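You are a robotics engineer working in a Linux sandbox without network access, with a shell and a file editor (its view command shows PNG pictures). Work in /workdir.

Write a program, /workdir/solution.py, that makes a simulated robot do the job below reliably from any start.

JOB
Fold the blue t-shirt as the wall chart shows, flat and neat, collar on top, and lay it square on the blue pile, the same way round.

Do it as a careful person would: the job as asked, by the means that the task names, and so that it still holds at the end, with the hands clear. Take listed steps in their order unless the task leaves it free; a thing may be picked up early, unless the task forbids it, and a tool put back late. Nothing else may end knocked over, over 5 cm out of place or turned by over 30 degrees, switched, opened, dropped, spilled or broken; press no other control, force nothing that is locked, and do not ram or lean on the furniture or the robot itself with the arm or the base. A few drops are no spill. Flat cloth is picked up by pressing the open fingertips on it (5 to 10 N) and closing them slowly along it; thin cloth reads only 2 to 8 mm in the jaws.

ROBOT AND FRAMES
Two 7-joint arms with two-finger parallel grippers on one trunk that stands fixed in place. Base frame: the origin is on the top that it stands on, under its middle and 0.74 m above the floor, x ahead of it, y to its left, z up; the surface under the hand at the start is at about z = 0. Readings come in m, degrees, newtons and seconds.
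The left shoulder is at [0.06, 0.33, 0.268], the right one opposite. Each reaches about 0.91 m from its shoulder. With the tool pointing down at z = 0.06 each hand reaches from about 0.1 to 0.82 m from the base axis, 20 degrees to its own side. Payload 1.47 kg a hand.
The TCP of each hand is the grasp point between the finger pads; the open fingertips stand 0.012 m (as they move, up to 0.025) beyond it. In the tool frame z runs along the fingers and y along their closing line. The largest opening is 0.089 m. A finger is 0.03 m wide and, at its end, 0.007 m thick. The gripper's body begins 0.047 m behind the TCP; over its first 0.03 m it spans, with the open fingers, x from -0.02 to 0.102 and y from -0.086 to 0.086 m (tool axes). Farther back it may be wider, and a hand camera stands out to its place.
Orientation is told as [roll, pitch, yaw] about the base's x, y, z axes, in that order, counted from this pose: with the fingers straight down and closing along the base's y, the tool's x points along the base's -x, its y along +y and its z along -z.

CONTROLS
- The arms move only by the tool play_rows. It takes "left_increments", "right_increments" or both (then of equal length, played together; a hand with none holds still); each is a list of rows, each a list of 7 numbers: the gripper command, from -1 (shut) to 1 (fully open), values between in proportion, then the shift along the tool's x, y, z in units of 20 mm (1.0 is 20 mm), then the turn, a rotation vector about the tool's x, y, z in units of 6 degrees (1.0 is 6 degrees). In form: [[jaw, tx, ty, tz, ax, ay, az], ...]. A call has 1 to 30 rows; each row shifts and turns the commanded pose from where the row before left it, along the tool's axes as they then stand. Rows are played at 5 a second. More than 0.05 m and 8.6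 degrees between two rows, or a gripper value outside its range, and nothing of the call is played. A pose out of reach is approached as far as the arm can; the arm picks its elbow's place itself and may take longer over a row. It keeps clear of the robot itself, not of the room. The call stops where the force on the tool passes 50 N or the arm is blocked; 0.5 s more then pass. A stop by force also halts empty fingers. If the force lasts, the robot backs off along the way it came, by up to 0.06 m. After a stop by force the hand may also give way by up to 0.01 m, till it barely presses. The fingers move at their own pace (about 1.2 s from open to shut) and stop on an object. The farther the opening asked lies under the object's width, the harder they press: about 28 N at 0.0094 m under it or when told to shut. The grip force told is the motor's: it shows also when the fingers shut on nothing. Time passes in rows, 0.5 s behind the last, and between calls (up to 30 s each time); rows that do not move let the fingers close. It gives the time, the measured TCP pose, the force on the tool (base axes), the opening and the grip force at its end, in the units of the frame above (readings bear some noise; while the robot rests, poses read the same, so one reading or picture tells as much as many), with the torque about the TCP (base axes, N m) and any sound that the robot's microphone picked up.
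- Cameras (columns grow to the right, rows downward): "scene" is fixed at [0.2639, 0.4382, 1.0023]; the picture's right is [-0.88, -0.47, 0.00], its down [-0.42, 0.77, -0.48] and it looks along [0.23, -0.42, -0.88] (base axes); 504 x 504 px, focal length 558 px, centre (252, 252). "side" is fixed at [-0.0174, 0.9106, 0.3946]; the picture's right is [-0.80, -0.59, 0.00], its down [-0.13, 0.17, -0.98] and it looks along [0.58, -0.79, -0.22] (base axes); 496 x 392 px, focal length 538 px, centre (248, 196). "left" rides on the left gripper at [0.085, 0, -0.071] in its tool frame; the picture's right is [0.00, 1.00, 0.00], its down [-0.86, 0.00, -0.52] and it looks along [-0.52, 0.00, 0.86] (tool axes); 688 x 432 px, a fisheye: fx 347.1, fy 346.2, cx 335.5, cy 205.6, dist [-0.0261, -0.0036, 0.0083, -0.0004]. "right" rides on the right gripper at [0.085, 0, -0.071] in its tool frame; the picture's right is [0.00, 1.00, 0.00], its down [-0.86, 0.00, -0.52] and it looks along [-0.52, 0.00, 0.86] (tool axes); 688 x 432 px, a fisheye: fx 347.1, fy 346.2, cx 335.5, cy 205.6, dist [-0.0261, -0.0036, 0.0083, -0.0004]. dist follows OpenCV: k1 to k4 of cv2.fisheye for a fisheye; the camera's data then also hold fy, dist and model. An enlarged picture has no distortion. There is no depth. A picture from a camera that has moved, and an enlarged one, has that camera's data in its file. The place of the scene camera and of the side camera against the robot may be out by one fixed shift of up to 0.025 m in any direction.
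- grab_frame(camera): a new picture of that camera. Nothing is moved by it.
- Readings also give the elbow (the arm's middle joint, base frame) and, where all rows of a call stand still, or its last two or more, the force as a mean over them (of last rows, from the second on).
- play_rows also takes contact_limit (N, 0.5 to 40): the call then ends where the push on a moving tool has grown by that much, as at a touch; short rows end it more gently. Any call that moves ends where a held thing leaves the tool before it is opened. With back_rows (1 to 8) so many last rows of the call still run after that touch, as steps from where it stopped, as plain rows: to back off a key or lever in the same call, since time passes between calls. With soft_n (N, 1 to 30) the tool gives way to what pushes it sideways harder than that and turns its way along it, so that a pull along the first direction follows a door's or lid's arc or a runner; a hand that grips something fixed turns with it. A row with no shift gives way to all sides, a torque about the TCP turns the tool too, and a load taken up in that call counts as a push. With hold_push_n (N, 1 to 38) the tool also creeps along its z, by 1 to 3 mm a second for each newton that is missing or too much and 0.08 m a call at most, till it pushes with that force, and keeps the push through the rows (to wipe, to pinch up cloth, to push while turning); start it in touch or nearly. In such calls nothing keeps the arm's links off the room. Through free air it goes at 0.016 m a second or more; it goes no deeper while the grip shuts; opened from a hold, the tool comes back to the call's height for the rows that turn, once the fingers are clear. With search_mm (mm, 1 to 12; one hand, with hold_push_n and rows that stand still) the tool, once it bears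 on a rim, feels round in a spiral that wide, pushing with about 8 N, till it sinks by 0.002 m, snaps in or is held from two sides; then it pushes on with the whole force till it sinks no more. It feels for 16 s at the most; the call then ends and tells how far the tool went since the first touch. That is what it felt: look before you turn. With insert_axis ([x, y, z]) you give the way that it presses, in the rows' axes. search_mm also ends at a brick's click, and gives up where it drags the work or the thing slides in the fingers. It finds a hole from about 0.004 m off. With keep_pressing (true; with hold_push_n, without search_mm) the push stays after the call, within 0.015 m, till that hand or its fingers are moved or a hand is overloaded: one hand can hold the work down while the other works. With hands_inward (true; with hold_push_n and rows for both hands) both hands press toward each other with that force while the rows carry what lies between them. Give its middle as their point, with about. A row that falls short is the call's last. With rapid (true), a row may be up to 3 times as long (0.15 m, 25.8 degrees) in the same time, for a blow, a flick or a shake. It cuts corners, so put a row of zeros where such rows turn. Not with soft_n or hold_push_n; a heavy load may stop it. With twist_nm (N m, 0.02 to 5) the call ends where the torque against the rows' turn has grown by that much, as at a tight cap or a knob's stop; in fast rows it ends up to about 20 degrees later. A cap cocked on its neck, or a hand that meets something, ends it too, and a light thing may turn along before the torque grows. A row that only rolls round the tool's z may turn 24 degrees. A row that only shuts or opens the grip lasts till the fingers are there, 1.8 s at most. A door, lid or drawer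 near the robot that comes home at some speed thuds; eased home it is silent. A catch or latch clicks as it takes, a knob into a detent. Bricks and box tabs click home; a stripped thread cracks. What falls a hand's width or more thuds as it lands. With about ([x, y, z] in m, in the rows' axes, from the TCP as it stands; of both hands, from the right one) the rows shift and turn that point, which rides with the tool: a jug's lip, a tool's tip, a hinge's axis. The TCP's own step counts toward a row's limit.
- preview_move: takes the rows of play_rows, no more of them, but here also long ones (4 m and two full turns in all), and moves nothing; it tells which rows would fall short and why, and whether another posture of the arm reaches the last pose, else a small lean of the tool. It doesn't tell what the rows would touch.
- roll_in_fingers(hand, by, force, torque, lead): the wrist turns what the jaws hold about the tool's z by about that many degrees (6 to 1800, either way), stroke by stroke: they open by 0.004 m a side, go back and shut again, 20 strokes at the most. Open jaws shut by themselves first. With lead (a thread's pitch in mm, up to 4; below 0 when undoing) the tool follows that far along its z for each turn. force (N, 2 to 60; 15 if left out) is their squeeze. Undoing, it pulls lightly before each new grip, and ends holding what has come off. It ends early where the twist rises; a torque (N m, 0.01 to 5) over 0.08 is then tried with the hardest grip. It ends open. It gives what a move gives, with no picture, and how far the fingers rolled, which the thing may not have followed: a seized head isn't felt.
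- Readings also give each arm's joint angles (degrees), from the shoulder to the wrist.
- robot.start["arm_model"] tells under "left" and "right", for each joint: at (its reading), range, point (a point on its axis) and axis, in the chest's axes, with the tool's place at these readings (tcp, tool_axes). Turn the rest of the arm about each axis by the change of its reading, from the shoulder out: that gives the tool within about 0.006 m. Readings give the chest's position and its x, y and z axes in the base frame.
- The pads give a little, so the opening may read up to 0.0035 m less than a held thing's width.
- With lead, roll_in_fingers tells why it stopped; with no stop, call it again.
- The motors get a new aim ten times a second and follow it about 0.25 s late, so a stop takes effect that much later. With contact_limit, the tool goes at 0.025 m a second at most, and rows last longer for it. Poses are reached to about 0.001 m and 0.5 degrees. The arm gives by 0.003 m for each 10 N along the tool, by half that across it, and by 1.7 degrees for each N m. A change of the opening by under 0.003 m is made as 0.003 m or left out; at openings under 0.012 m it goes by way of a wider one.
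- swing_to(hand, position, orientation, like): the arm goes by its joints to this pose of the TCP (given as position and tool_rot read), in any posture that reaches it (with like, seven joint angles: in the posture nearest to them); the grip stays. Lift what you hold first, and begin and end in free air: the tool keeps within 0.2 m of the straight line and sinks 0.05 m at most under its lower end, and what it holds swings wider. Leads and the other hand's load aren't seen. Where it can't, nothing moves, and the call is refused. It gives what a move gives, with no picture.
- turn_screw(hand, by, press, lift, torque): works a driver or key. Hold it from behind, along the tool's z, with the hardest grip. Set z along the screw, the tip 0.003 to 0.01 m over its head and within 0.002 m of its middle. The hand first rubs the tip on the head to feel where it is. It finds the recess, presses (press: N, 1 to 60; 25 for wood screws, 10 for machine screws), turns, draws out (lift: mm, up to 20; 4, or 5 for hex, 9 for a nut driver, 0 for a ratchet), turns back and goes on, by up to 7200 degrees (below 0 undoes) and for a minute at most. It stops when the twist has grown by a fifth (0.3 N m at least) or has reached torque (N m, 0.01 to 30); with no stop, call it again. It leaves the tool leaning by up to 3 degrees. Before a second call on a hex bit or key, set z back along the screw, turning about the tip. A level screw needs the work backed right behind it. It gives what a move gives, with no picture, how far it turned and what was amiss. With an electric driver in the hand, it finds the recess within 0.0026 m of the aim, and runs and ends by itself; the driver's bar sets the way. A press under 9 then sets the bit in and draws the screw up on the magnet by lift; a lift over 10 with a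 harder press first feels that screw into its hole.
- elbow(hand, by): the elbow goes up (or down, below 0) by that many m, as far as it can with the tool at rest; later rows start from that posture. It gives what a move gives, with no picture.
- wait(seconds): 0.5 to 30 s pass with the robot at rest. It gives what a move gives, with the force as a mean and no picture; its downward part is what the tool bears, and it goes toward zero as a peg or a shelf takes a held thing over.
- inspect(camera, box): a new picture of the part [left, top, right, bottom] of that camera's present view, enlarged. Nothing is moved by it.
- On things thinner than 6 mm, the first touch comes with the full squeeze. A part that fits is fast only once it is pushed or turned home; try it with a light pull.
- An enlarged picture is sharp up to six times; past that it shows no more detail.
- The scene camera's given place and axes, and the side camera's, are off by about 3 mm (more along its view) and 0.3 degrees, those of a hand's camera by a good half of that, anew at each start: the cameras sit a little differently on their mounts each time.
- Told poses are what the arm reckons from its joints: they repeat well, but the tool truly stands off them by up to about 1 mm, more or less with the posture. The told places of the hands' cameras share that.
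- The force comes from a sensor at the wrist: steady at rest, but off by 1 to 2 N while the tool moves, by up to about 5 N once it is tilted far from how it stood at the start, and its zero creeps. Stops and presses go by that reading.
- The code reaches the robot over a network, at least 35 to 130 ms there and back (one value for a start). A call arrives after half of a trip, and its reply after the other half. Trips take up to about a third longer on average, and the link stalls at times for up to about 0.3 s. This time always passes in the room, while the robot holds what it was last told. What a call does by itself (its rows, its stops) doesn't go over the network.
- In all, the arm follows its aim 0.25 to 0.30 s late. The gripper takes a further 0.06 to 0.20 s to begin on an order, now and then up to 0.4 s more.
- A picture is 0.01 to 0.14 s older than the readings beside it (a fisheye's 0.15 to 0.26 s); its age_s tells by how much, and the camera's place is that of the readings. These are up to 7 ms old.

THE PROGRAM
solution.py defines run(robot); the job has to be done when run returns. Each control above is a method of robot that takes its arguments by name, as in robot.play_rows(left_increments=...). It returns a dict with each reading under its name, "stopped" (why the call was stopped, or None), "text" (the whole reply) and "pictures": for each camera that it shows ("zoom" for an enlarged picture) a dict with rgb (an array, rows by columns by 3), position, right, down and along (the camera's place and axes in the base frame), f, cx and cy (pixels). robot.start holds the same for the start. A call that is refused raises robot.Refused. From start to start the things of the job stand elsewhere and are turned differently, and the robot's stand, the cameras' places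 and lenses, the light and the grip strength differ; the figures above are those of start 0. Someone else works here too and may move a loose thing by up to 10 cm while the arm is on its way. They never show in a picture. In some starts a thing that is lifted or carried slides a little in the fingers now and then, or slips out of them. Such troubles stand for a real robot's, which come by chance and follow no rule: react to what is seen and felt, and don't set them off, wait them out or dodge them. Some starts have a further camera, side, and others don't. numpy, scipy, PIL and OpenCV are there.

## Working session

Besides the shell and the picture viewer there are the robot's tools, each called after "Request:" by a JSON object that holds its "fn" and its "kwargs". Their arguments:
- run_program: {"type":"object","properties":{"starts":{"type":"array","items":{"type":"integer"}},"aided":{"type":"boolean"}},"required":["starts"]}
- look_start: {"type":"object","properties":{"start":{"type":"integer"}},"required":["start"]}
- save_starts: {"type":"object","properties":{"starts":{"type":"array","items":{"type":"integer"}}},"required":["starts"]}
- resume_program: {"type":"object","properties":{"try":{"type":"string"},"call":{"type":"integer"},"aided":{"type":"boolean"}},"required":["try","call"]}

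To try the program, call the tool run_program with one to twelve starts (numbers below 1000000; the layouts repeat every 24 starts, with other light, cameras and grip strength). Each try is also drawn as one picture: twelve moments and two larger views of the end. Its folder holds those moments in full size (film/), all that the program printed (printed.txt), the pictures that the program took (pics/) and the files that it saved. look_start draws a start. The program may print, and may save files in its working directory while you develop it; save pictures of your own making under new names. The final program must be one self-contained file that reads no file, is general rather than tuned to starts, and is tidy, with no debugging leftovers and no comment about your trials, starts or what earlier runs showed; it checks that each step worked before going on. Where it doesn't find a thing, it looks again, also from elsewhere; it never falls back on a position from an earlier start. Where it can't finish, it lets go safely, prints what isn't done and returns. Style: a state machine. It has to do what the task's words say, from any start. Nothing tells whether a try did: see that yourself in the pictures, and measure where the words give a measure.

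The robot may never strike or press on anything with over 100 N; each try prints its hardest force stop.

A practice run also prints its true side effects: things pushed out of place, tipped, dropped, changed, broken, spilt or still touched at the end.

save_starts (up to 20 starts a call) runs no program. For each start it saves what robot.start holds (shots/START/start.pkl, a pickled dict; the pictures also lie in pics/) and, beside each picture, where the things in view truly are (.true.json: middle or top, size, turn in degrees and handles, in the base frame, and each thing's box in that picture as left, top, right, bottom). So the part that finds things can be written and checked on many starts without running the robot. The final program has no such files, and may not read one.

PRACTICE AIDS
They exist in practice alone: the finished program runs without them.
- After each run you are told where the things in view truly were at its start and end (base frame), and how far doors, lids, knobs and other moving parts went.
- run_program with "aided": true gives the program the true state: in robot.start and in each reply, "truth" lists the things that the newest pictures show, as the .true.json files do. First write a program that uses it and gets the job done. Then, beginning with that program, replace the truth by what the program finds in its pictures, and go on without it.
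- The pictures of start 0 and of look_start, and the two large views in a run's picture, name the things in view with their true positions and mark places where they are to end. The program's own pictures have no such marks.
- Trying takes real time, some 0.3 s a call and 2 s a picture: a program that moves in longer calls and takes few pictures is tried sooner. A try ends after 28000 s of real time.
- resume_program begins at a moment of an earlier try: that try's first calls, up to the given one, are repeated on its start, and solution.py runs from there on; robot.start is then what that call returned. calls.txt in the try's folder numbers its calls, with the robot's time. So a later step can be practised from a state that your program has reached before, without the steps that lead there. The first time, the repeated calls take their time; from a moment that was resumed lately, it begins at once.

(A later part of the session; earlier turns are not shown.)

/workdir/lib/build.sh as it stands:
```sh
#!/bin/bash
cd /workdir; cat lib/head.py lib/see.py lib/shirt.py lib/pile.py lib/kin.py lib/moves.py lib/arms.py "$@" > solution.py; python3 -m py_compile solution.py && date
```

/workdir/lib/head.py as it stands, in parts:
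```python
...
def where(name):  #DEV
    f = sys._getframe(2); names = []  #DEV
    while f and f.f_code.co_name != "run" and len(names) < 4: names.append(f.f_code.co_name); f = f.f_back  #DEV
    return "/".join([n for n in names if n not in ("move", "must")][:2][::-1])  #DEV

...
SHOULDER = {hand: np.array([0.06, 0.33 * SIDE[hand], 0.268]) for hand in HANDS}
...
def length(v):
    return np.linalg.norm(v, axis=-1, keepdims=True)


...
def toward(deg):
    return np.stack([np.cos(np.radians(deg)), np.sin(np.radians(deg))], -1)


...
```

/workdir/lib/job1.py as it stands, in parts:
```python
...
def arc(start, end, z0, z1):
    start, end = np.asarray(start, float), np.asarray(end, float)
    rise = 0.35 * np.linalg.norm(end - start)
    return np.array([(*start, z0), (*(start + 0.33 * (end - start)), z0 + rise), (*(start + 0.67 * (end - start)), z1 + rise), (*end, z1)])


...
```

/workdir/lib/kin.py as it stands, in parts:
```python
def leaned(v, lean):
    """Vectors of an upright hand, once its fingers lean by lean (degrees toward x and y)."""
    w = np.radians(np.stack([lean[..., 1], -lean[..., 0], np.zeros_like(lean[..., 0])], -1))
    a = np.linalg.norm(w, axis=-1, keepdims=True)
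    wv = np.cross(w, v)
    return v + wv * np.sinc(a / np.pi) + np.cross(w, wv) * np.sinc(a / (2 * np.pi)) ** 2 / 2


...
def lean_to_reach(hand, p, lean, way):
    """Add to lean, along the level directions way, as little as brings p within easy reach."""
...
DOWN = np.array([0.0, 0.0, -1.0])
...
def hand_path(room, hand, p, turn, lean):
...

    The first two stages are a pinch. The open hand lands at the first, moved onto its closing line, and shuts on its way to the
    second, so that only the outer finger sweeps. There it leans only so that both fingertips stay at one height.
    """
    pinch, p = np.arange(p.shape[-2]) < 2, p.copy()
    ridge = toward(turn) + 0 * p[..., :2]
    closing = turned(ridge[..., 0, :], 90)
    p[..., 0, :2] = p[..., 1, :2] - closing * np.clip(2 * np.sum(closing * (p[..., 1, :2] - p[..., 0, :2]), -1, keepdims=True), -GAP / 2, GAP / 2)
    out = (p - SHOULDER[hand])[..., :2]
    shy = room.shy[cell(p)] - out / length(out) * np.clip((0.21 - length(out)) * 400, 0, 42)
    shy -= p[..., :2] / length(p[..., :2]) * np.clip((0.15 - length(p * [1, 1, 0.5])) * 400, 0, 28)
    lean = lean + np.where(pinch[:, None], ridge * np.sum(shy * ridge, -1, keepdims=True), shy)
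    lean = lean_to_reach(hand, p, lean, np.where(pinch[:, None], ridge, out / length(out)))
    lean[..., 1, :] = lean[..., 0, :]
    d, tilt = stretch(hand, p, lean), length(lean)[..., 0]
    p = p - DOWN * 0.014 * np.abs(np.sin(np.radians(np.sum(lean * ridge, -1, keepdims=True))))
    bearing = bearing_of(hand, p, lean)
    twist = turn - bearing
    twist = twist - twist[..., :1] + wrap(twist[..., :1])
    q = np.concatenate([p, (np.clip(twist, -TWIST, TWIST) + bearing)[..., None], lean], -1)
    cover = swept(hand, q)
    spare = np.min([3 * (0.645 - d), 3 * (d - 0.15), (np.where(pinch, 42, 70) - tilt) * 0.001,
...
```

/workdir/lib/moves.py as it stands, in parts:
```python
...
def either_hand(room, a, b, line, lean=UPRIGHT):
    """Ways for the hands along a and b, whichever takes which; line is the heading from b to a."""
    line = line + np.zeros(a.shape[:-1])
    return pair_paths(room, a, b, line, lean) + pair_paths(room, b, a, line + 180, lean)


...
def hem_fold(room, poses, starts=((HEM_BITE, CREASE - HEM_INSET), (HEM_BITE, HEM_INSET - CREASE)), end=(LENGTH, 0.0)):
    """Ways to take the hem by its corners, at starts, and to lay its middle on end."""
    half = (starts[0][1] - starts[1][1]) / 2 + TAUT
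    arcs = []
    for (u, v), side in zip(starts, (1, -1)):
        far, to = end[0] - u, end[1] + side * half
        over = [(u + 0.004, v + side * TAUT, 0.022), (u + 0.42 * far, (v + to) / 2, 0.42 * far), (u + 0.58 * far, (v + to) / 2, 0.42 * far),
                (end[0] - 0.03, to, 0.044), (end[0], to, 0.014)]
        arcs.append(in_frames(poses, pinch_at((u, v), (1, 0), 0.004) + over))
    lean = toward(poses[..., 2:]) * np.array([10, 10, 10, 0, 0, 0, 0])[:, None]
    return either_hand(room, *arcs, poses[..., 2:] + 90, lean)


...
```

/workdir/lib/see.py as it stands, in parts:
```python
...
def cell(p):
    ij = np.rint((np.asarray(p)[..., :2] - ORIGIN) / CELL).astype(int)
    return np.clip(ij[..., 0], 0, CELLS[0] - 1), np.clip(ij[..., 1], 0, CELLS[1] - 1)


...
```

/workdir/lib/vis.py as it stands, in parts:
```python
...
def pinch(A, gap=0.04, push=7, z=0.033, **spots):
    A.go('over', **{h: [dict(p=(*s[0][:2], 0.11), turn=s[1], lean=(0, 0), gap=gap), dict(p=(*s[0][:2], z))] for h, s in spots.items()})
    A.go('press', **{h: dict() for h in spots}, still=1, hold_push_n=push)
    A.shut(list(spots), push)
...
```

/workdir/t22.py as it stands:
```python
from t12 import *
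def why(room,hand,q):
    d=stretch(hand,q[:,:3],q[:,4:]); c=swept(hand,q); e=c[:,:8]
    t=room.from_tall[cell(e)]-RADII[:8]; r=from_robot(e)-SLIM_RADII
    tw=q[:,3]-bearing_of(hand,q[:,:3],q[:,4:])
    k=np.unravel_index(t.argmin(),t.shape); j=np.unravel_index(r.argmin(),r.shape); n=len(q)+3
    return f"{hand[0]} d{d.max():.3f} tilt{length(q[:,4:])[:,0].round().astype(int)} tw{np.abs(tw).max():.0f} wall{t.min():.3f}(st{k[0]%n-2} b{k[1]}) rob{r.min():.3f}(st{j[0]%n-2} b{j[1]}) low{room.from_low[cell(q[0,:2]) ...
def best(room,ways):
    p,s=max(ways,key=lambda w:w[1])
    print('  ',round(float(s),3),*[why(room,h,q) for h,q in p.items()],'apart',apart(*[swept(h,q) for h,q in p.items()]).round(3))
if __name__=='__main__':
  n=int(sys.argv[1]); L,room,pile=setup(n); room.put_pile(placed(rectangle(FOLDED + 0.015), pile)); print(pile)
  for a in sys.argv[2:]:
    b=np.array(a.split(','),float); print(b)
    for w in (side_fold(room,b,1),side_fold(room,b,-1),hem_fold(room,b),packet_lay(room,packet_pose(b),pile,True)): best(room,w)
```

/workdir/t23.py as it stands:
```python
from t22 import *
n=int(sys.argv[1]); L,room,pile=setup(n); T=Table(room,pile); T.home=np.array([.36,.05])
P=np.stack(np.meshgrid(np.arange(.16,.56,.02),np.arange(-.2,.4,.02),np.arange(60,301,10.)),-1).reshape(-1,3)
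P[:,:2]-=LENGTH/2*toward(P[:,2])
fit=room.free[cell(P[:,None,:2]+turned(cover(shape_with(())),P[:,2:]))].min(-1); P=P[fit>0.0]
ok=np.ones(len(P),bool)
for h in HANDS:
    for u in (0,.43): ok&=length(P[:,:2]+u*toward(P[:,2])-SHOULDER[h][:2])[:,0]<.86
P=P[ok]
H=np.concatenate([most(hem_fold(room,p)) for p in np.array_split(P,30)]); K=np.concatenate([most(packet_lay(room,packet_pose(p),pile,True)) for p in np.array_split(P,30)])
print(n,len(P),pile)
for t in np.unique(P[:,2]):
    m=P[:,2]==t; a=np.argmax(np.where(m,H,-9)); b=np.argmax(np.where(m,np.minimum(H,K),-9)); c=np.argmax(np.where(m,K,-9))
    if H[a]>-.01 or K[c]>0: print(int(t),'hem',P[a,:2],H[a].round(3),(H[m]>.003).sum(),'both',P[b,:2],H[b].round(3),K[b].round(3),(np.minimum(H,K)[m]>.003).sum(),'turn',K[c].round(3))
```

```bash
cd /workdir && python3 - <<'E'
s=open('lib/kin.py').read()
a=s.index("    out = (p - SHOULDER[hand])[..., :2]\n    shy"); b=s.index("    lean[..., 1, :] = lean[..., 0, :]")
s=s[:a]+'''
    def allowed(more):
        return np.where(pinch[:, None], ridge * np.sum(more * ridge, -1, keepdims=True), more)

    lean = lean + allowed(room.shy[cell(p)] - [1, 0] * np.clip((0.17 - p[..., :1]) * 400, 0, 35))
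    fingers = leaned(DOWN, lean)
    out, body = (p - 0.275 * fingers - SHOULDER[hand])[..., :2], p - 0.115 * fingers
    lean -= allowed(out / length(out) * np.clip((0.21 - length(out)) * 400, 0, 42))
    lean -= allowed(body[..., :2] / length(body[..., :2]) * np.clip((0.16 - length(body * [1, 1, 0.4])) * 400, 0, 28))
    lean = lean_to_reach(hand, p, lean, np.where(pinch[:, None], ridge, out / length(out)))
'''+s[b:]
open('lib/kin.py','w').write(s)
s=open('lib/moves.py').read()
s=s.replace('''    lean = toward(poses[..., 2:]) * np.array([10, 10, 10, 0, 0, 0, 0])[:, None]
''','''    from_wall = np.min([room.from_tall[cell(arc[..., :1, :])] for arc in arcs], 0)
    lean = toward(poses[..., 2:]) * ((np.arange(7) < 3) * np.clip((from_wall - 0.085) * 400, 0, 10))[..., None]
''')
open('lib/moves.py','w').write(s)
E
(python3 t23.py 11 > v/o1.txt & python3 t23.py 16 > v/o2.txt; wait; cat v/o1.txt v/o2.txt; python3 t23.py 1 > v/o1.txt & python3 t23.py 8 > v/o2.txt; wait; cat v/o1.txt v/o2.txt) | sed 's/  */ /g' | awk '$0!~/ 0 both.* 0 turn/ || $1==180 || $1==190|| $1==210';python3 t22.py 11 0.47,0.1,180 0.46,0.14,180 0.46,0.16,190| sed 's/  */ /g'; grep -h -B3 -A4 MISSED runs/016_start{24,34}/log.txt | grep -A7 -B1 fold_hem | cut -c1-220 | sed 's/  */ /g'
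```

```text
11 1876 [ 0.277 -0.256 -9.637]
70 hem [ 0.265 -0.085] 0.01 9 both [0.225 0.055] -0.006 -0.014 0 turn -0.014
80 hem [ 0.262 -0.115] 0.011 10 both [0.282 0.025] -0.003 -0.004 0 turn -0.004
90 hem [ 0.32 -0.078] 0.009 14 both [0.34 0.002] 0.002 0.002 0 turn 0.002
180 hem [ 0.478 -0.02 ] -0.004 0 both [ 0.478 -0.02 ] -0.004 0.022 0 turn 0.022
190 hem [0.475 0.078] -0.011 0 both [0.475 0.078] -0.011 0.0 0 turn 0.022
210 hem [0.449 0.249] -0.003 0 both [0.449 0.129] -0.012 0.0 0 turn 0.0
16 1087 [ 0.487 -0.08 18.476]
60 hem [ 0.171 -0.129] 0.016 13 both [ 0.191 -0.129] 0.011 -0.06 0 turn -0.06
70 hem [ 0.165 -0.165] 0.014 11 both [ 0.145 -0.285] -0.034 -0.045 0 turn -0.045
80 hem [ 0.182 -0.175] 0.015 1 both [ 0.162 -0.255] -0.028 -0.033 0 turn -0.033
90 hem [ 0.24 -0.158] 0.005 1 both [ 0.18 -0.258] -0.03 -0.033 0 turn -0.033
180 hem [0.478 0.14 ] -0.002 0 both [0.498 0.14 ] -0.011 -0.003 0 turn 0.02
190 hem [0.475 0.138] -0.003 0 both [0.475 0.138] -0.003 0.009 0 turn 0.027
200 hem [0.465 0.155] 0.014 3 both [0.485 0.135] -0.008 -0.003 0 turn 0.023
210 hem [0.449 0.209] -0.0 0 both [0.489 0.169] -0.001 0.005 0 turn 0.012
220 hem [0.447 0.18 ] 0.008 2 both [0.467 0.22 ] -0.012 -0.009 0 turn 0.006
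230 hem [0.36 0.167] 0.018 9 both [0.38 0.207] 0.001 -0.008 0 turn 0.004
240 hem [0.369 0.189] 0.017 15 both [0.349 0.209] 0.007 -0.008 0 turn -0.003
250 hem [0.355 0.265] 0.009 3 both [0.355 0.285] -0.004 -0.006 0 turn -0.003
270 hem [0.24 0.158] 0.005 1 both [0.22 0.178] -0.005 -0.008 0 turn -0.006
280 hem [0.182 0.175] 0.015 1 both [0.162 0.195] -0.005 -0.008 0 turn -0.008
290 hem [0.205 0.065] 0.013 7 both [0.205 0.005] 0.005 -0.016 0 turn -0.008
1 1146 [ 0.485 -0.087 69.248]
60 hem [ 0.191 -0.169] 0.018 21 both [ 0.111 -0.089] -0.082 -0.113 0 turn -0.113
70 hem [ 0.225 -0.185] 0.018 17 both [0.125 0.055] -0.078 -0.09 0 turn -0.09
80 hem [ 0.182 -0.175] 0.015 2 both [ 0.142 -0.095] -0.048 -0.077 0 turn -0.077
90 hem [ 0.24 -0.158] 0.005 1 both [ 0.2 -0.278] -0.046 -0.079 0 turn -0.079
210 hem [0.469 0.189] -0.006 0 both [0.469 0.189] -0.006 -0.014 0 turn -0.01
220 hem [0.427 0.16 ] 0.005 2 both [0.407 0.18 ] -0.01 -0.012 0 turn 0.006
230 hem [0.36 0.167] 0.018 11 both [0.4 0.167] 0.018 0.022 8 turn 0.022
240 hem [0.389 0.169] 0.025 22 both [0.389 0.169] 0.025 0.022 15 turn 0.022
250 hem [0.355 0.185] 0.016 10 both [0.355 0.185] 0.016 0.022 8 turn 0.022
260 hem [0.318 0.175] 0.024 4 both [0.318 0.195] 0.017 0.022 3 turn 0.022
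270 hem [0.24 0.158] 0.005 1 both [0.22 0.178] -0.005 -0.002 0 turn 0.022
280 hem [0.182 0.175] 0.015 1 both [0.162 0.195] -0.005 -0.007 0 turn 0.022
290 hem [0.145 0.125] 0.004 1 both [0.185 0.005] -0.006 -0.033 0 turn 0.022
8 1126 [ 0.233 0.024 24.595]
60 hem [ 0.411 -0.149] 0.004 1 both [ 0.431 -0.109] -0.016 -0.062 0 turn -0.046
70 hem [ 0.445 -0.125] 0.014 6 both [ 0.465 -0.085] -0.015 -0.037 0 turn -0.037
80 hem [ 0.462 -0.115] 0.025 10 both [ 0.462 -0.095] 0.024 -0.023 0 turn -0.023
90 hem [ 0.5 -0.078] 0.025 17 both [ 0.52 -0.178] -0.004 -0.023 0 turn -0.023
100 hem [ 0.518 -0.055] 0.025 27 both [ 0.558 -0.135] -0.021 -0.023 0 turn -0.023
110 hem [ 0.515 -0.065] 0.025 25 both [0.495 0.075] 0.008 -0.017 0 turn -0.014
120 hem [ 0.549 -0.029] 0.022 14 both [0.549 0.111] 0.007 -0.004 0 turn -0.001
130 hem [ 0.58 -0.007] 0.008 3 both [0.58 0.133] -0.01 0.002 0 turn 0.011
150 hem [0.609 0.091] 0.007 11 both [0.629 0.271] 0.007 0.017 9 turn 0.017
160 hem [0.625 0.145] 0.013 19 both [0.625 0.145] 0.013 0.017 15 turn 0.017
170 hem [0.595 0.222] 0.024 23 both [0.635 0.202] 0.018 0.017 22 turn 0.018
180 hem [0.598 0.26 ] 0.008 3 both [0.598 0.26 ] 0.008 0.008 3 turn 0.018
190 hem [0.575 0.318] -0.011 0 both [0.575 0.318] -0.011 0.004 0 turn 0.018
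270 hem [0.48 0.258] 0.024 6 both [0.52 0.258] 0.018 -0.005 0 turn -0.005
280 hem [0.462 0.275] 0.025 18 both [0.442 0.335] 0.01 -0.005 0 turn -0.005
290 hem [0.385 0.285] 0.025 17 both [0.385 0.385] -0.021 -0.015 0 turn -0.005
300 hem [0.331 0.289] 0.018 6 both [0.291 0.409] -0.048 -0.038 0 turn -0.007
[ 0.277 -0.256 -9.637]
[ 0.47 0.1 180. ]
 0.037 l d0.366 tilt[4 4 4 4 5] tw74 wall0.196(st-2 b3) rob0.053(st4 b7) low0.045 r d0.474 tilt[0 0 0 0 0] tw145 wall0.052(st2 b4) rob0.179(st-2 b3) low0.125 apart 0.055
 0.005 l d0.210 tilt[37 37 20 7 4] tw64 wall0.169(st-2 b3) rob0.022(st-1 b0) low0.435 r d0.615 tilt[6 6 0 0 0] tw130 wall0.052(st2 b4) rob0.180(st-2 b0) low0.408 apart 0.023
 -0.012 l d0.344 tilt[14 14 14 14 14 49 51] tw78 wall0.005(st-1 b2) rob0.049(st7 b1) low0.361 r d0.426 tilt[14 14 14 14 14 45 58] tw153 wall0.006(st-1 b2) rob-0.010(st6 b0) low0.213 apart 0.016
 -0.005 l d0.613 tilt[ 8 8 16 37 47 14 14 14 14] tw152 wall0.033(st5 b1) rob-0.003(st3 b3) low0.308 r d0.404 tilt[14 14 14 36 38 14 14 20 46] tw155 wall0.001(st5 b3) rob0.029(st8 b1) low0.182 apart 0.042
[ 0.46 0.14 180. ]
 0.034 l d0.330 tilt[ 8 8 8 8 14] tw72 wall0.194(st-2 b3) rob0.054(st4 b7) low0.087 r d0.497 tilt[0 0 0 0 0] tw141 wall0.062(st2 b4) rob0.180(st-2 b0) low0.163 apart 0.049
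 -0.009 l d0.332 tilt[0 0 0 0 0] tw21 wall-0.004(st-1 b3) rob0.155(st-2 b0) low0.418 r d0.601 tilt[8 8 8 8 8] tw79 wall0.104(st-2 b7) rob-0.008(st0 b4) low0.412 apart 0.025
 -0.0 l d0.337 tilt[14 14 14 14 24 55 64] tw83 wall0.011(st-1 b2) rob0.010(st5 b1) low0.398 r d0.451 tilt[14 14 14 14 14 45 55] tw155 wall0.011(st-1 b2) rob0.001(st6 b0) low0.251 apart 0.001
 -0.037 l d0.613 tilt[17 17 26 46 58 14 14 14 14] tw152 wall0.033(st5 b1) rob-0.014(st3 b3) low0.346 r d0.404 tilt[14 14 14 38 38 14 14 20 46] tw155 wall0.001(st5 b3) rob0.029(st8 b1) low0.220 apart 0.024
[ 0.46 0.16 190. ]
 0.034 l d0.427 tilt[7 7 3 2 0] tw141 wall0.048(st-1 b4) rob0.155(st-2 b0) low0.186 r d0.390 tilt[0 0 0 3 7] tw64 wall0.104(st-2 b7) rob0.071(st0 b7) low0.052 apart 0.055
 -0.019 l d0.320 tilt[0 0 0 0 0] tw30 wall0.004(st4 b3) rob0.148(st0 b7) low0.434 r d0.586 tilt[19 19 14 10 5] tw67 wall0.104(st-2 b7) rob-0.018(st-1 b2) low0.445 apart 0.015
 -0.011 l d0.301 tilt[14 14 14 12 21 47 49] tw149 wall0.033(st-1 b1) rob-0.004(st5 b3) low0.410 r d0.480 tilt[12 12 14 14 14 43 55] tw60 wall-0.001(st-1 b1) rob-0.010(st6 b0) low0.275 apart 0.012
 -0.019 l d0.613 tilt[11 11 20 39 45 14 14 14 14] tw155 wall0.033(st5 b1) rob-0.003(st3 b3) low0.321 r d0.404 tilt[14 14 14 35 40 14 14 20 46] tw144 wall0.001(st5 b3) rob0.029(st8 b1) low0.200 apart 0.035
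--
#266 [2736s t=487.5] fold_hem/take | l [0.577 0.259 0.033] [ 96 -8 -15] F[-0.4, 0.5, 0.5] w32.0 | r [0.583 0.112 0.033] [ 96 -11 13] F[0.5, -0.4, 0.4] w32.0
#267 [2745s t=488.6] fold_hem/take | l [0.577 0.259 0.01 ] [ 97 -8 -15] F[-0.3, 0.4, 0.5] w32.4 | r [0.583 0.112 0.01 ] [ 96 -12 13] F[0.4, -0.3, -0.1] w32.0
#268 [2786s t=491.0] fold_hem/take | l [0.563 0.257 0.006] [ 97 -8 -15] F[1.3, 0.9, 8.3] w0.0 | r [0.569 0.112 0.005] [ 96 -12 13] F[2.3, -1.1, 5.8] w2.8
MISSED left
#269 [2806s t=492.3] fold_hem/take | l [0.565 0.258 0.028] [ 96 -8 -15] F[-0.4, 0.4, 0.5] w32.0 | r [0.568 0.112 0.005] [ 97 -12 13] F[2.4, -1.3, 5.6] w2.8
 short 0.0061 [array([ 38., 36., -42., 108., 44., 62., 69.])]
#270 [2823s t=493.3] fold_hem/take | l [0.568 0.259 0.01 ] [ 96 -8 -15] F[-0.3, 0.5, 0.3] w32.0 | r [0.568 0.112 0.005] [ 97 -12 13] F[2.3, -1.2, 5.6] w2.8
#271 [2867s t=495.8] fold_hem/take | l [0.554 0.256 0.005] [ 96 -8 -15] F[1.2, 0.5, 6.6] w3.6 | r [0.568 0.112 0.005] [ 97 -12 13] F[2.3, -1.2, 5.5] w2.8
--
#131 [1729s t=261.2] lay/take | l [0.609 0.351 0.026] [-114 0 0] F[0.8, 0.1, 0.3] w39.5 | r [0.338 0.468 0.033] [66 15 33] F[0.6, -0.6, 0.3] w40.3
#132 [1738s t=262.3] lay/take | l [0.609 0.348 0.004] [-114 0 0] F[0.3, -0.7, 0.5] w39.5 | r [0.336 0.469 0.011] [66 15 33] F[0.6, 0.1, 0.7] w40.3
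#133 [1765s t=264.7] lay/take | l [0.597 0.355 0.002] [-114 0 0] F[0.7, -0.7, 5.6] w0.8 | r [0.352 0.469 0.01 ] [66 15 34] F[-0.1, -0.5, 5.9] w2.7
MISSED left
#134 [1777s t=265.9] lay/take | l [0.597 0.347 0.022] [-114 0 0] F[-0.2, -0.3, 0.3] w39.9 | r [0.352 0.469 0.01 ] [66 15 34] F[-0.3, -0.4, 5.8] w2.7
#135 [1787s t=266.9] lay/take | l [0.6 0.345 0.003] [-114 0 0] F[0.1, -0.2, 0.3] w39.9 | r [0.352 0.469 0.01 ] [66 15 34] F[-0.2, -0.5, 5.8] w2.7
--
--
#225 [2731s t=428.9] fold_hem/take | l [0.582 0.073 0.032] [ 22 -17 4] F[0.0, -0.2, 0.5] w32.3 | r [0.45 0.02 0.032] [21 9 14] F[0.4, -0.2, 0.3] w31.5
#226 [2739s t=429.9] fold_hem/take | l [0.581 0.073 0.01 ] [ 22 -17 4] F[0.1, -0.4, 0.5] w32.3 | r [0.45 0.019 0.01 ] [22 9 15] F[0.5, -0.1, 0.4] w31.5
#227 [2782s t=432.1] fold_hem/take | l [0.575 0.086 0.003] [ 22 -16 4] F[1.2, -3.2, 6.1] w0.0 | r [0.446 0.037 0.005] [22 9 15] F[0.4, -1.8, 5.5] w2.3
MISSED left
#228 [2804s t=433.3] fold_hem/take | l [0.577 0.083 0.029] [ 22 -17 4] F[-0.1, -0.4, 0.5] w31.9 | r [0.446 0.037 0.005] [22 9 15] F[0.4, -1.7, 5.8] w2.3
#229 [2824s t=434.3] fold_hem/take | l [0.58 0.081 0.011] [ 22 -17 4] F[-0.3, -0.6, 0.2] w31.9 | r [0.446 0.037 0.005] [22 9 15] F[0.4, -1.6, 5.7] w2.3
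#230 [2869s t=436.5] fold_hem/take | l [0.573 0.094 0.004] [ 22 -16 4] F[0.7, -3.3, 5.4] w2.3 | r [0.446 0.037 0.005] [22 9 15] F[0.4, -1.6, 5.7] w2.3
#231 [2923s t=440.4] fold_hem/carry | l [0.44 0.436 0.015] [ 22 -13 -5] F[0.2, -0.9, 1.1] w2.3 | r [0.307 0.38 0.014] [22 14 7] F[0.4, -0.5, 0.9] w2.3
```

```bash
cd /workdir && python3 - <<'E'
s=open('lib/kin.py').read()
s=s.replace("lean = lean + allowed(room.shy[cell(p)] - [1, 0] * np.clip((0.17 - p[..., :1]) * 400, 0, 35))","lean = lean + allowed(room.shy[cell(p)])")
open('lib/kin.py','w').write(s)
s=open('lib/moves.py').read()
s=s.replace('''    return either_hand(room, *arcs, poses[..., 2:] + 90, lean)
''','''    back = toward(poses[..., 2:]) * np.array([0, 0, 0, 0, 10, 25, 25])[:, None]
    return either_hand(room, *arcs, poses[..., 2:] + 90, lean) + [(paths, spare - 0.003) for paths, spare in either_hand(room, *arcs, poses[..., 2:] + 90, lean + back)]
''')
open('lib/moves.py','w').write(s)
E
(python3 t23.py 11 > v/o1.txt & python3 t23.py 16 > v/o2.txt; wait; cat v/o1.txt v/o2.txt; python3 t23.py 1 > v/o1.txt & python3 t23.py 8 > v/o2.txt; wait; cat v/o1.txt v/o2.txt) | sed 's/  */ /g' | awk '$0!~/ 0 both.* 0 turn/ || $1==180 || $1==190|| $1==210';python3 t22.py 11 0.34,0.0,90 0.34,-0.08,90 0.36,-0.08,100 0.38,-0.087,130 0.478,-0.02,180| sed 's/  */ /g' | awk 'NR%5!=3&&NR%5!=4'
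```

```text
11 1876 [ 0.277 -0.256 -9.637]
60 hem [ 0.131 -0.069] 0.004 1 both [0.151 0.091] -0.011 -0.028 0 turn -0.028
70 hem [ 0.265 -0.085] 0.015 13 both [0.225 0.055] -0.003 -0.014 0 turn -0.014
80 hem [ 0.282 -0.115] 0.019 27 both [0.282 0.025] 0.004 -0.004 0 turn -0.004
90 hem [ 0.3 -0.098] 0.021 30 both [0.34 0.002] 0.002 0.002 0 turn 0.002
100 hem [ 0.318 -0.075] 0.011 4 both [0.398 0.025] -0.002 -0.004 0 turn 0.002
180 hem [ 0.478 -0. ] -0.005 0 both [ 0.478 -0. ] -0.005 0.015 0 turn 0.022
190 hem [0.475 0.078] -0.012 0 both [0.475 0.078] -0.012 -0.0 0 turn 0.016
210 hem [0.449 0.249] -0.003 0 both [0.449 0.129] -0.015 -0.004 0 turn 0.0
16 1087 [ 0.487 -0.08 18.476]
60 hem [ 0.191 -0.129] 0.018 18 both [ 0.191 -0.129] 0.018 -0.06 0 turn -0.06
70 hem [ 0.205 -0.145] 0.022 19 both [ 0.145 -0.285] -0.024 -0.045 0 turn -0.045
80 hem [ 0.222 -0.155] 0.021 19 both [ 0.122 -0.255] -0.027 -0.033 0 turn -0.033
90 hem [ 0.24 -0.138] 0.01 6 both [ 0.22 -0.218] -0.023 -0.033 0 turn -0.033
180 hem [0.478 0.14 ] -0.005 0 both [0.498 0.14 ] -0.014 -0.004 0 turn 0.02
190 hem [0.495 0.138] -0.005 0 both [0.495 0.138] -0.005 0.012 0 turn 0.02
200 hem [0.465 0.155] 0.01 2 both [0.505 0.155] -0.009 -0.003 0 turn 0.014
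210 hem [0.489 0.169] -0.001 0 both [0.489 0.169] -0.001 0.012 0 turn 0.012
220 hem [0.447 0.18 ] 0.006 1 both [0.447 0.18 ] 0.006 0.019 1 turn 0.019
230 hem [0.38 0.167] 0.024 12 both [0.4 0.187] 0.02 0.014 7 turn 0.014
240 hem [0.369 0.189] 0.022 15 both [0.369 0.189] 0.022 0.02 10 turn 0.02
250 hem [0.335 0.205] 0.024 11 both [0.315 0.185] 0.02 0.008 6 turn 0.008
260 hem [0.278 0.155] 0.007 1 both [0.278 0.175] -0.005 -0.006 0 turn -0.006
270 hem [0.24 0.138] 0.01 7 both [0.22 0.178] -0.007 -0.008 0 turn -0.006
280 hem [0.222 0.135] 0.021 20 both [0.142 0.195] -0.003 -0.008 0 turn -0.008
290 hem [0.185 0.125] 0.014 11 both [0.125 0.245] -0.013 -0.008 0 turn -0.008
300 hem [0.171 0.009] 0.007 2 both [ 0.151 -0.011] -0.021 -0.019 0 turn -0.01
1 1146 [ 0.485 -0.087 69.248]
60 hem [ 0.211 -0.149] 0.022 31 both [ 0.111 -0.089] -0.033 -0.113 0 turn -0.113
70 hem [ 0.225 -0.165] 0.023 24 both [0.125 0.055] -0.055 -0.09 0 turn -0.09
80 hem [ 0.222 -0.155] 0.021 21 both [ 0.162 -0.055] -0.043 -0.078 0 turn -0.078
90 hem [ 0.24 -0.138] 0.01 7 both [ 0.3 -0.018] -0.031 -0.081 0 turn -0.081
210 hem [0.469 0.189] -0.007 0 both [0.469 0.189] -0.007 -0.014 0 turn -0.002
220 hem [0.427 0.16 ] 0.005 1 both [0.427 0.16 ] 0.005 0.009 1 turn 0.012
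230 hem [0.38 0.167] 0.024 15 both [0.4 0.187] 0.02 0.015 11 turn 0.022
240 hem [0.389 0.169] 0.025 23 both [0.389 0.169] 0.025 0.016 18 turn 0.022
250 hem [0.335 0.185] 0.024 24 both [0.355 0.185] 0.022 0.022 16 turn 0.022
260 hem [0.318 0.175] 0.024 8 both [0.318 0.195] 0.017 0.022 3 turn 0.022
270 hem [0.26 0.118] 0.017 9 both [0.26 0.178] -0.006 0.004 0 turn 0.022
280 hem [0.202 0.155] 0.021 17 both [0.142 0.195] -0.003 -0.004 0 turn 0.022
290 hem [0.145 0.125] 0.003 1 both [0.185 0.005] -0.003 -0.033 0 turn 0.022
8 1126 [ 0.233 0.024 24.595]
60 hem [ 0.411 -0.149] 0.004 1 both [ 0.431 -0.109] -0.016 -0.062 0 turn -0.046
70 hem [ 0.445 -0.125] 0.014 6 both [ 0.465 -0.085] -0.015 -0.037 0 turn -0.037
80 hem [ 0.462 -0.115] 0.025 11 both [ 0.462 -0.095] 0.024 -0.023 0 turn -0.023
90 hem [ 0.5 -0.078] 0.025 21 both [ 0.52 -0.178] -0.004 -0.023 0 turn -0.023
100 hem [ 0.518 -0.055] 0.025 27 both [ 0.558 -0.135] -0.021 -0.023 0 turn -0.023
110 hem [ 0.515 -0.065] 0.025 27 both [0.495 0.075] 0.022 -0.017 0 turn -0.014
120 hem [ 0.529 -0.049] 0.022 33 both [0.529 0.111] 0.022 -0.004 0 turn -0.001
130 hem [0.54 0.173] 0.022 23 both [0.54 0.173] 0.022 0.011 5 turn 0.011
140 hem [0.547 0.22 ] 0.016 11 both [0.567 0.22 ] 0.012 0.011 6 turn 0.011
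150 hem [0.569 0.291] 0.019 20 both [0.609 0.291] 0.015 0.011 17 turn 0.011
160 hem [0.585 0.165] 0.022 31 both [0.625 0.145] 0.016 0.011 21 turn 0.011
170 hem [0.595 0.202] 0.024 26 both [0.635 0.202] 0.018 0.011 22 turn 0.013
180 hem [0.598 0.26 ] 0.008 4 both [0.598 0.26 ] 0.008 0.008 3 turn 0.013
190 hem [0.575 0.318] -0.011 0 both [0.575 0.318] -0.011 0.005 0 turn 0.013
270 hem [0.48 0.258] 0.024 6 both [0.52 0.258] 0.018 -0.005 0 turn -0.005
280 hem [0.462 0.275] 0.025 18 both [0.442 0.335] 0.01 -0.005 0 turn -0.005
290 hem [0.385 0.285] 0.025 20 both [0.385 0.385] -0.021 -0.015 0 turn -0.005
300 hem [0.331 0.289] 0.018 21 both [0.291 0.409] -0.048 -0.038 0 turn -0.007
[ 0.277 -0.256 -9.637]
[ 0.34 0. 90. ]
 0.002 l d0.356 tilt[10 10 10 0 0 6 6] tw155 wall0.058(st6 b6) rob0.036(st4 b7) low0.151 r d0.620 tilt[10 10 10 0 4 30 40] tw65 wall0.020(st3 b3) rob0.149(st6 b7) low0.175 apart 0.005
 0.002 l d0.613 tilt[14 14 14 14 14 14 14 14 14] tw152 wall0.008(st2 b3) rob0.105(st8 b2) low0.420 r d0.619 tilt[14 14 14 19 34 14 14 20 46] tw101 wall0.003(st7 b7) rob0.024(st2 b6) low0.398 apart 0.002
[ 0.34 -0.08 90. ]
 0.004 l d0.403 tilt[17 17 17 14 17 36 35] tw148 wall0.186(st6 b1) rob0.032(st6 b3) low0.071 r d0.618 tilt[17 17 17 14 17 29 31] tw154 wall0.025(st2 b6) rob0.166(st-2 b3) low0.095 apart 0.006
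 -0.04 l d0.613 tilt[14 14 14 14 14 14 14 14 14] tw152 wall0.008(st2 b3) rob0.105(st8 b2) low0.340 r d0.619 tilt[14 14 14 14 20 14 14 20 46] tw101 wall0.003(st7 b7) rob0.029(st8 b2) low0.318 apart -0.02
[ 0.36 -0.08 100. ]
 -0.019 l d0.548 tilt[17 17 17 14 17 29 29] tw155 wall0.001(st-1 b6) rob0.110(st7 b3) low0.111 r d0.488 tilt[16 16 17 14 17 29 29] tw145 wall0.104(st-2 b7) rob-0.014(st6 b3) low0.062 apart 0.034
 -0.03 l d0.613 tilt[14 14 14 14 14 14 14 14 14] tw152 wall0.033(st5 b1) rob0.105(st8 b2) low0.344 r d0.613 tilt[14 14 14 14 17 14 14 20 46] tw101 wall0.003(st7 b7) rob0.023(st3 b5) low0.301 apart -0.015
[ 0.38 -0.087 130. ]
 -0.012 l d0.510 tilt[17 17 17 14 14 28 37] tw79 wall-0.011(st-1 b6) rob0.019(st6 b0) low0.140 r d0.416 tilt[17 17 17 14 14 14 14] tw58 wall0.104(st-2 b7) rob0.002(st6 b3) low0.026 apart 0.037
 0.002 l d0.613 tilt[14 14 14 23 36 14 14 14 14] tw152 wall0.033(st5 b1) rob0.024(st4 b0) low0.294 r d0.497 tilt[14 14 13 14 14 14 14 20 46] tw101 wall0.003(st7 b7) rob0.029(st8 b2) low0.196 apart 0.018
[ 0.478 -0.02 180. ]
 -0.007 l d0.392 tilt[14 14 14 14 17 30 40] tw63 wall-0.003(st-1 b2) rob0.006(st6 b0) low0.242 r d0.376 tilt[14 14 14 14 17 32 32] tw150 wall-0.001(st-1 b2) rob0.032(st6 b1) low0.104 apart 0.019
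 0.015 l d0.620 tilt[ 0 0 0 4 0 10 2 0 0] tw155 wall0.045(st5 b1) rob0.049(st3 b0) low0.189 r d0.409 tilt[ 0 0 0 0 0 0 0 12 38] tw155 wall0.023(st5 b3) rob0.032(st8 b0) low0.063 apart 0.022
```

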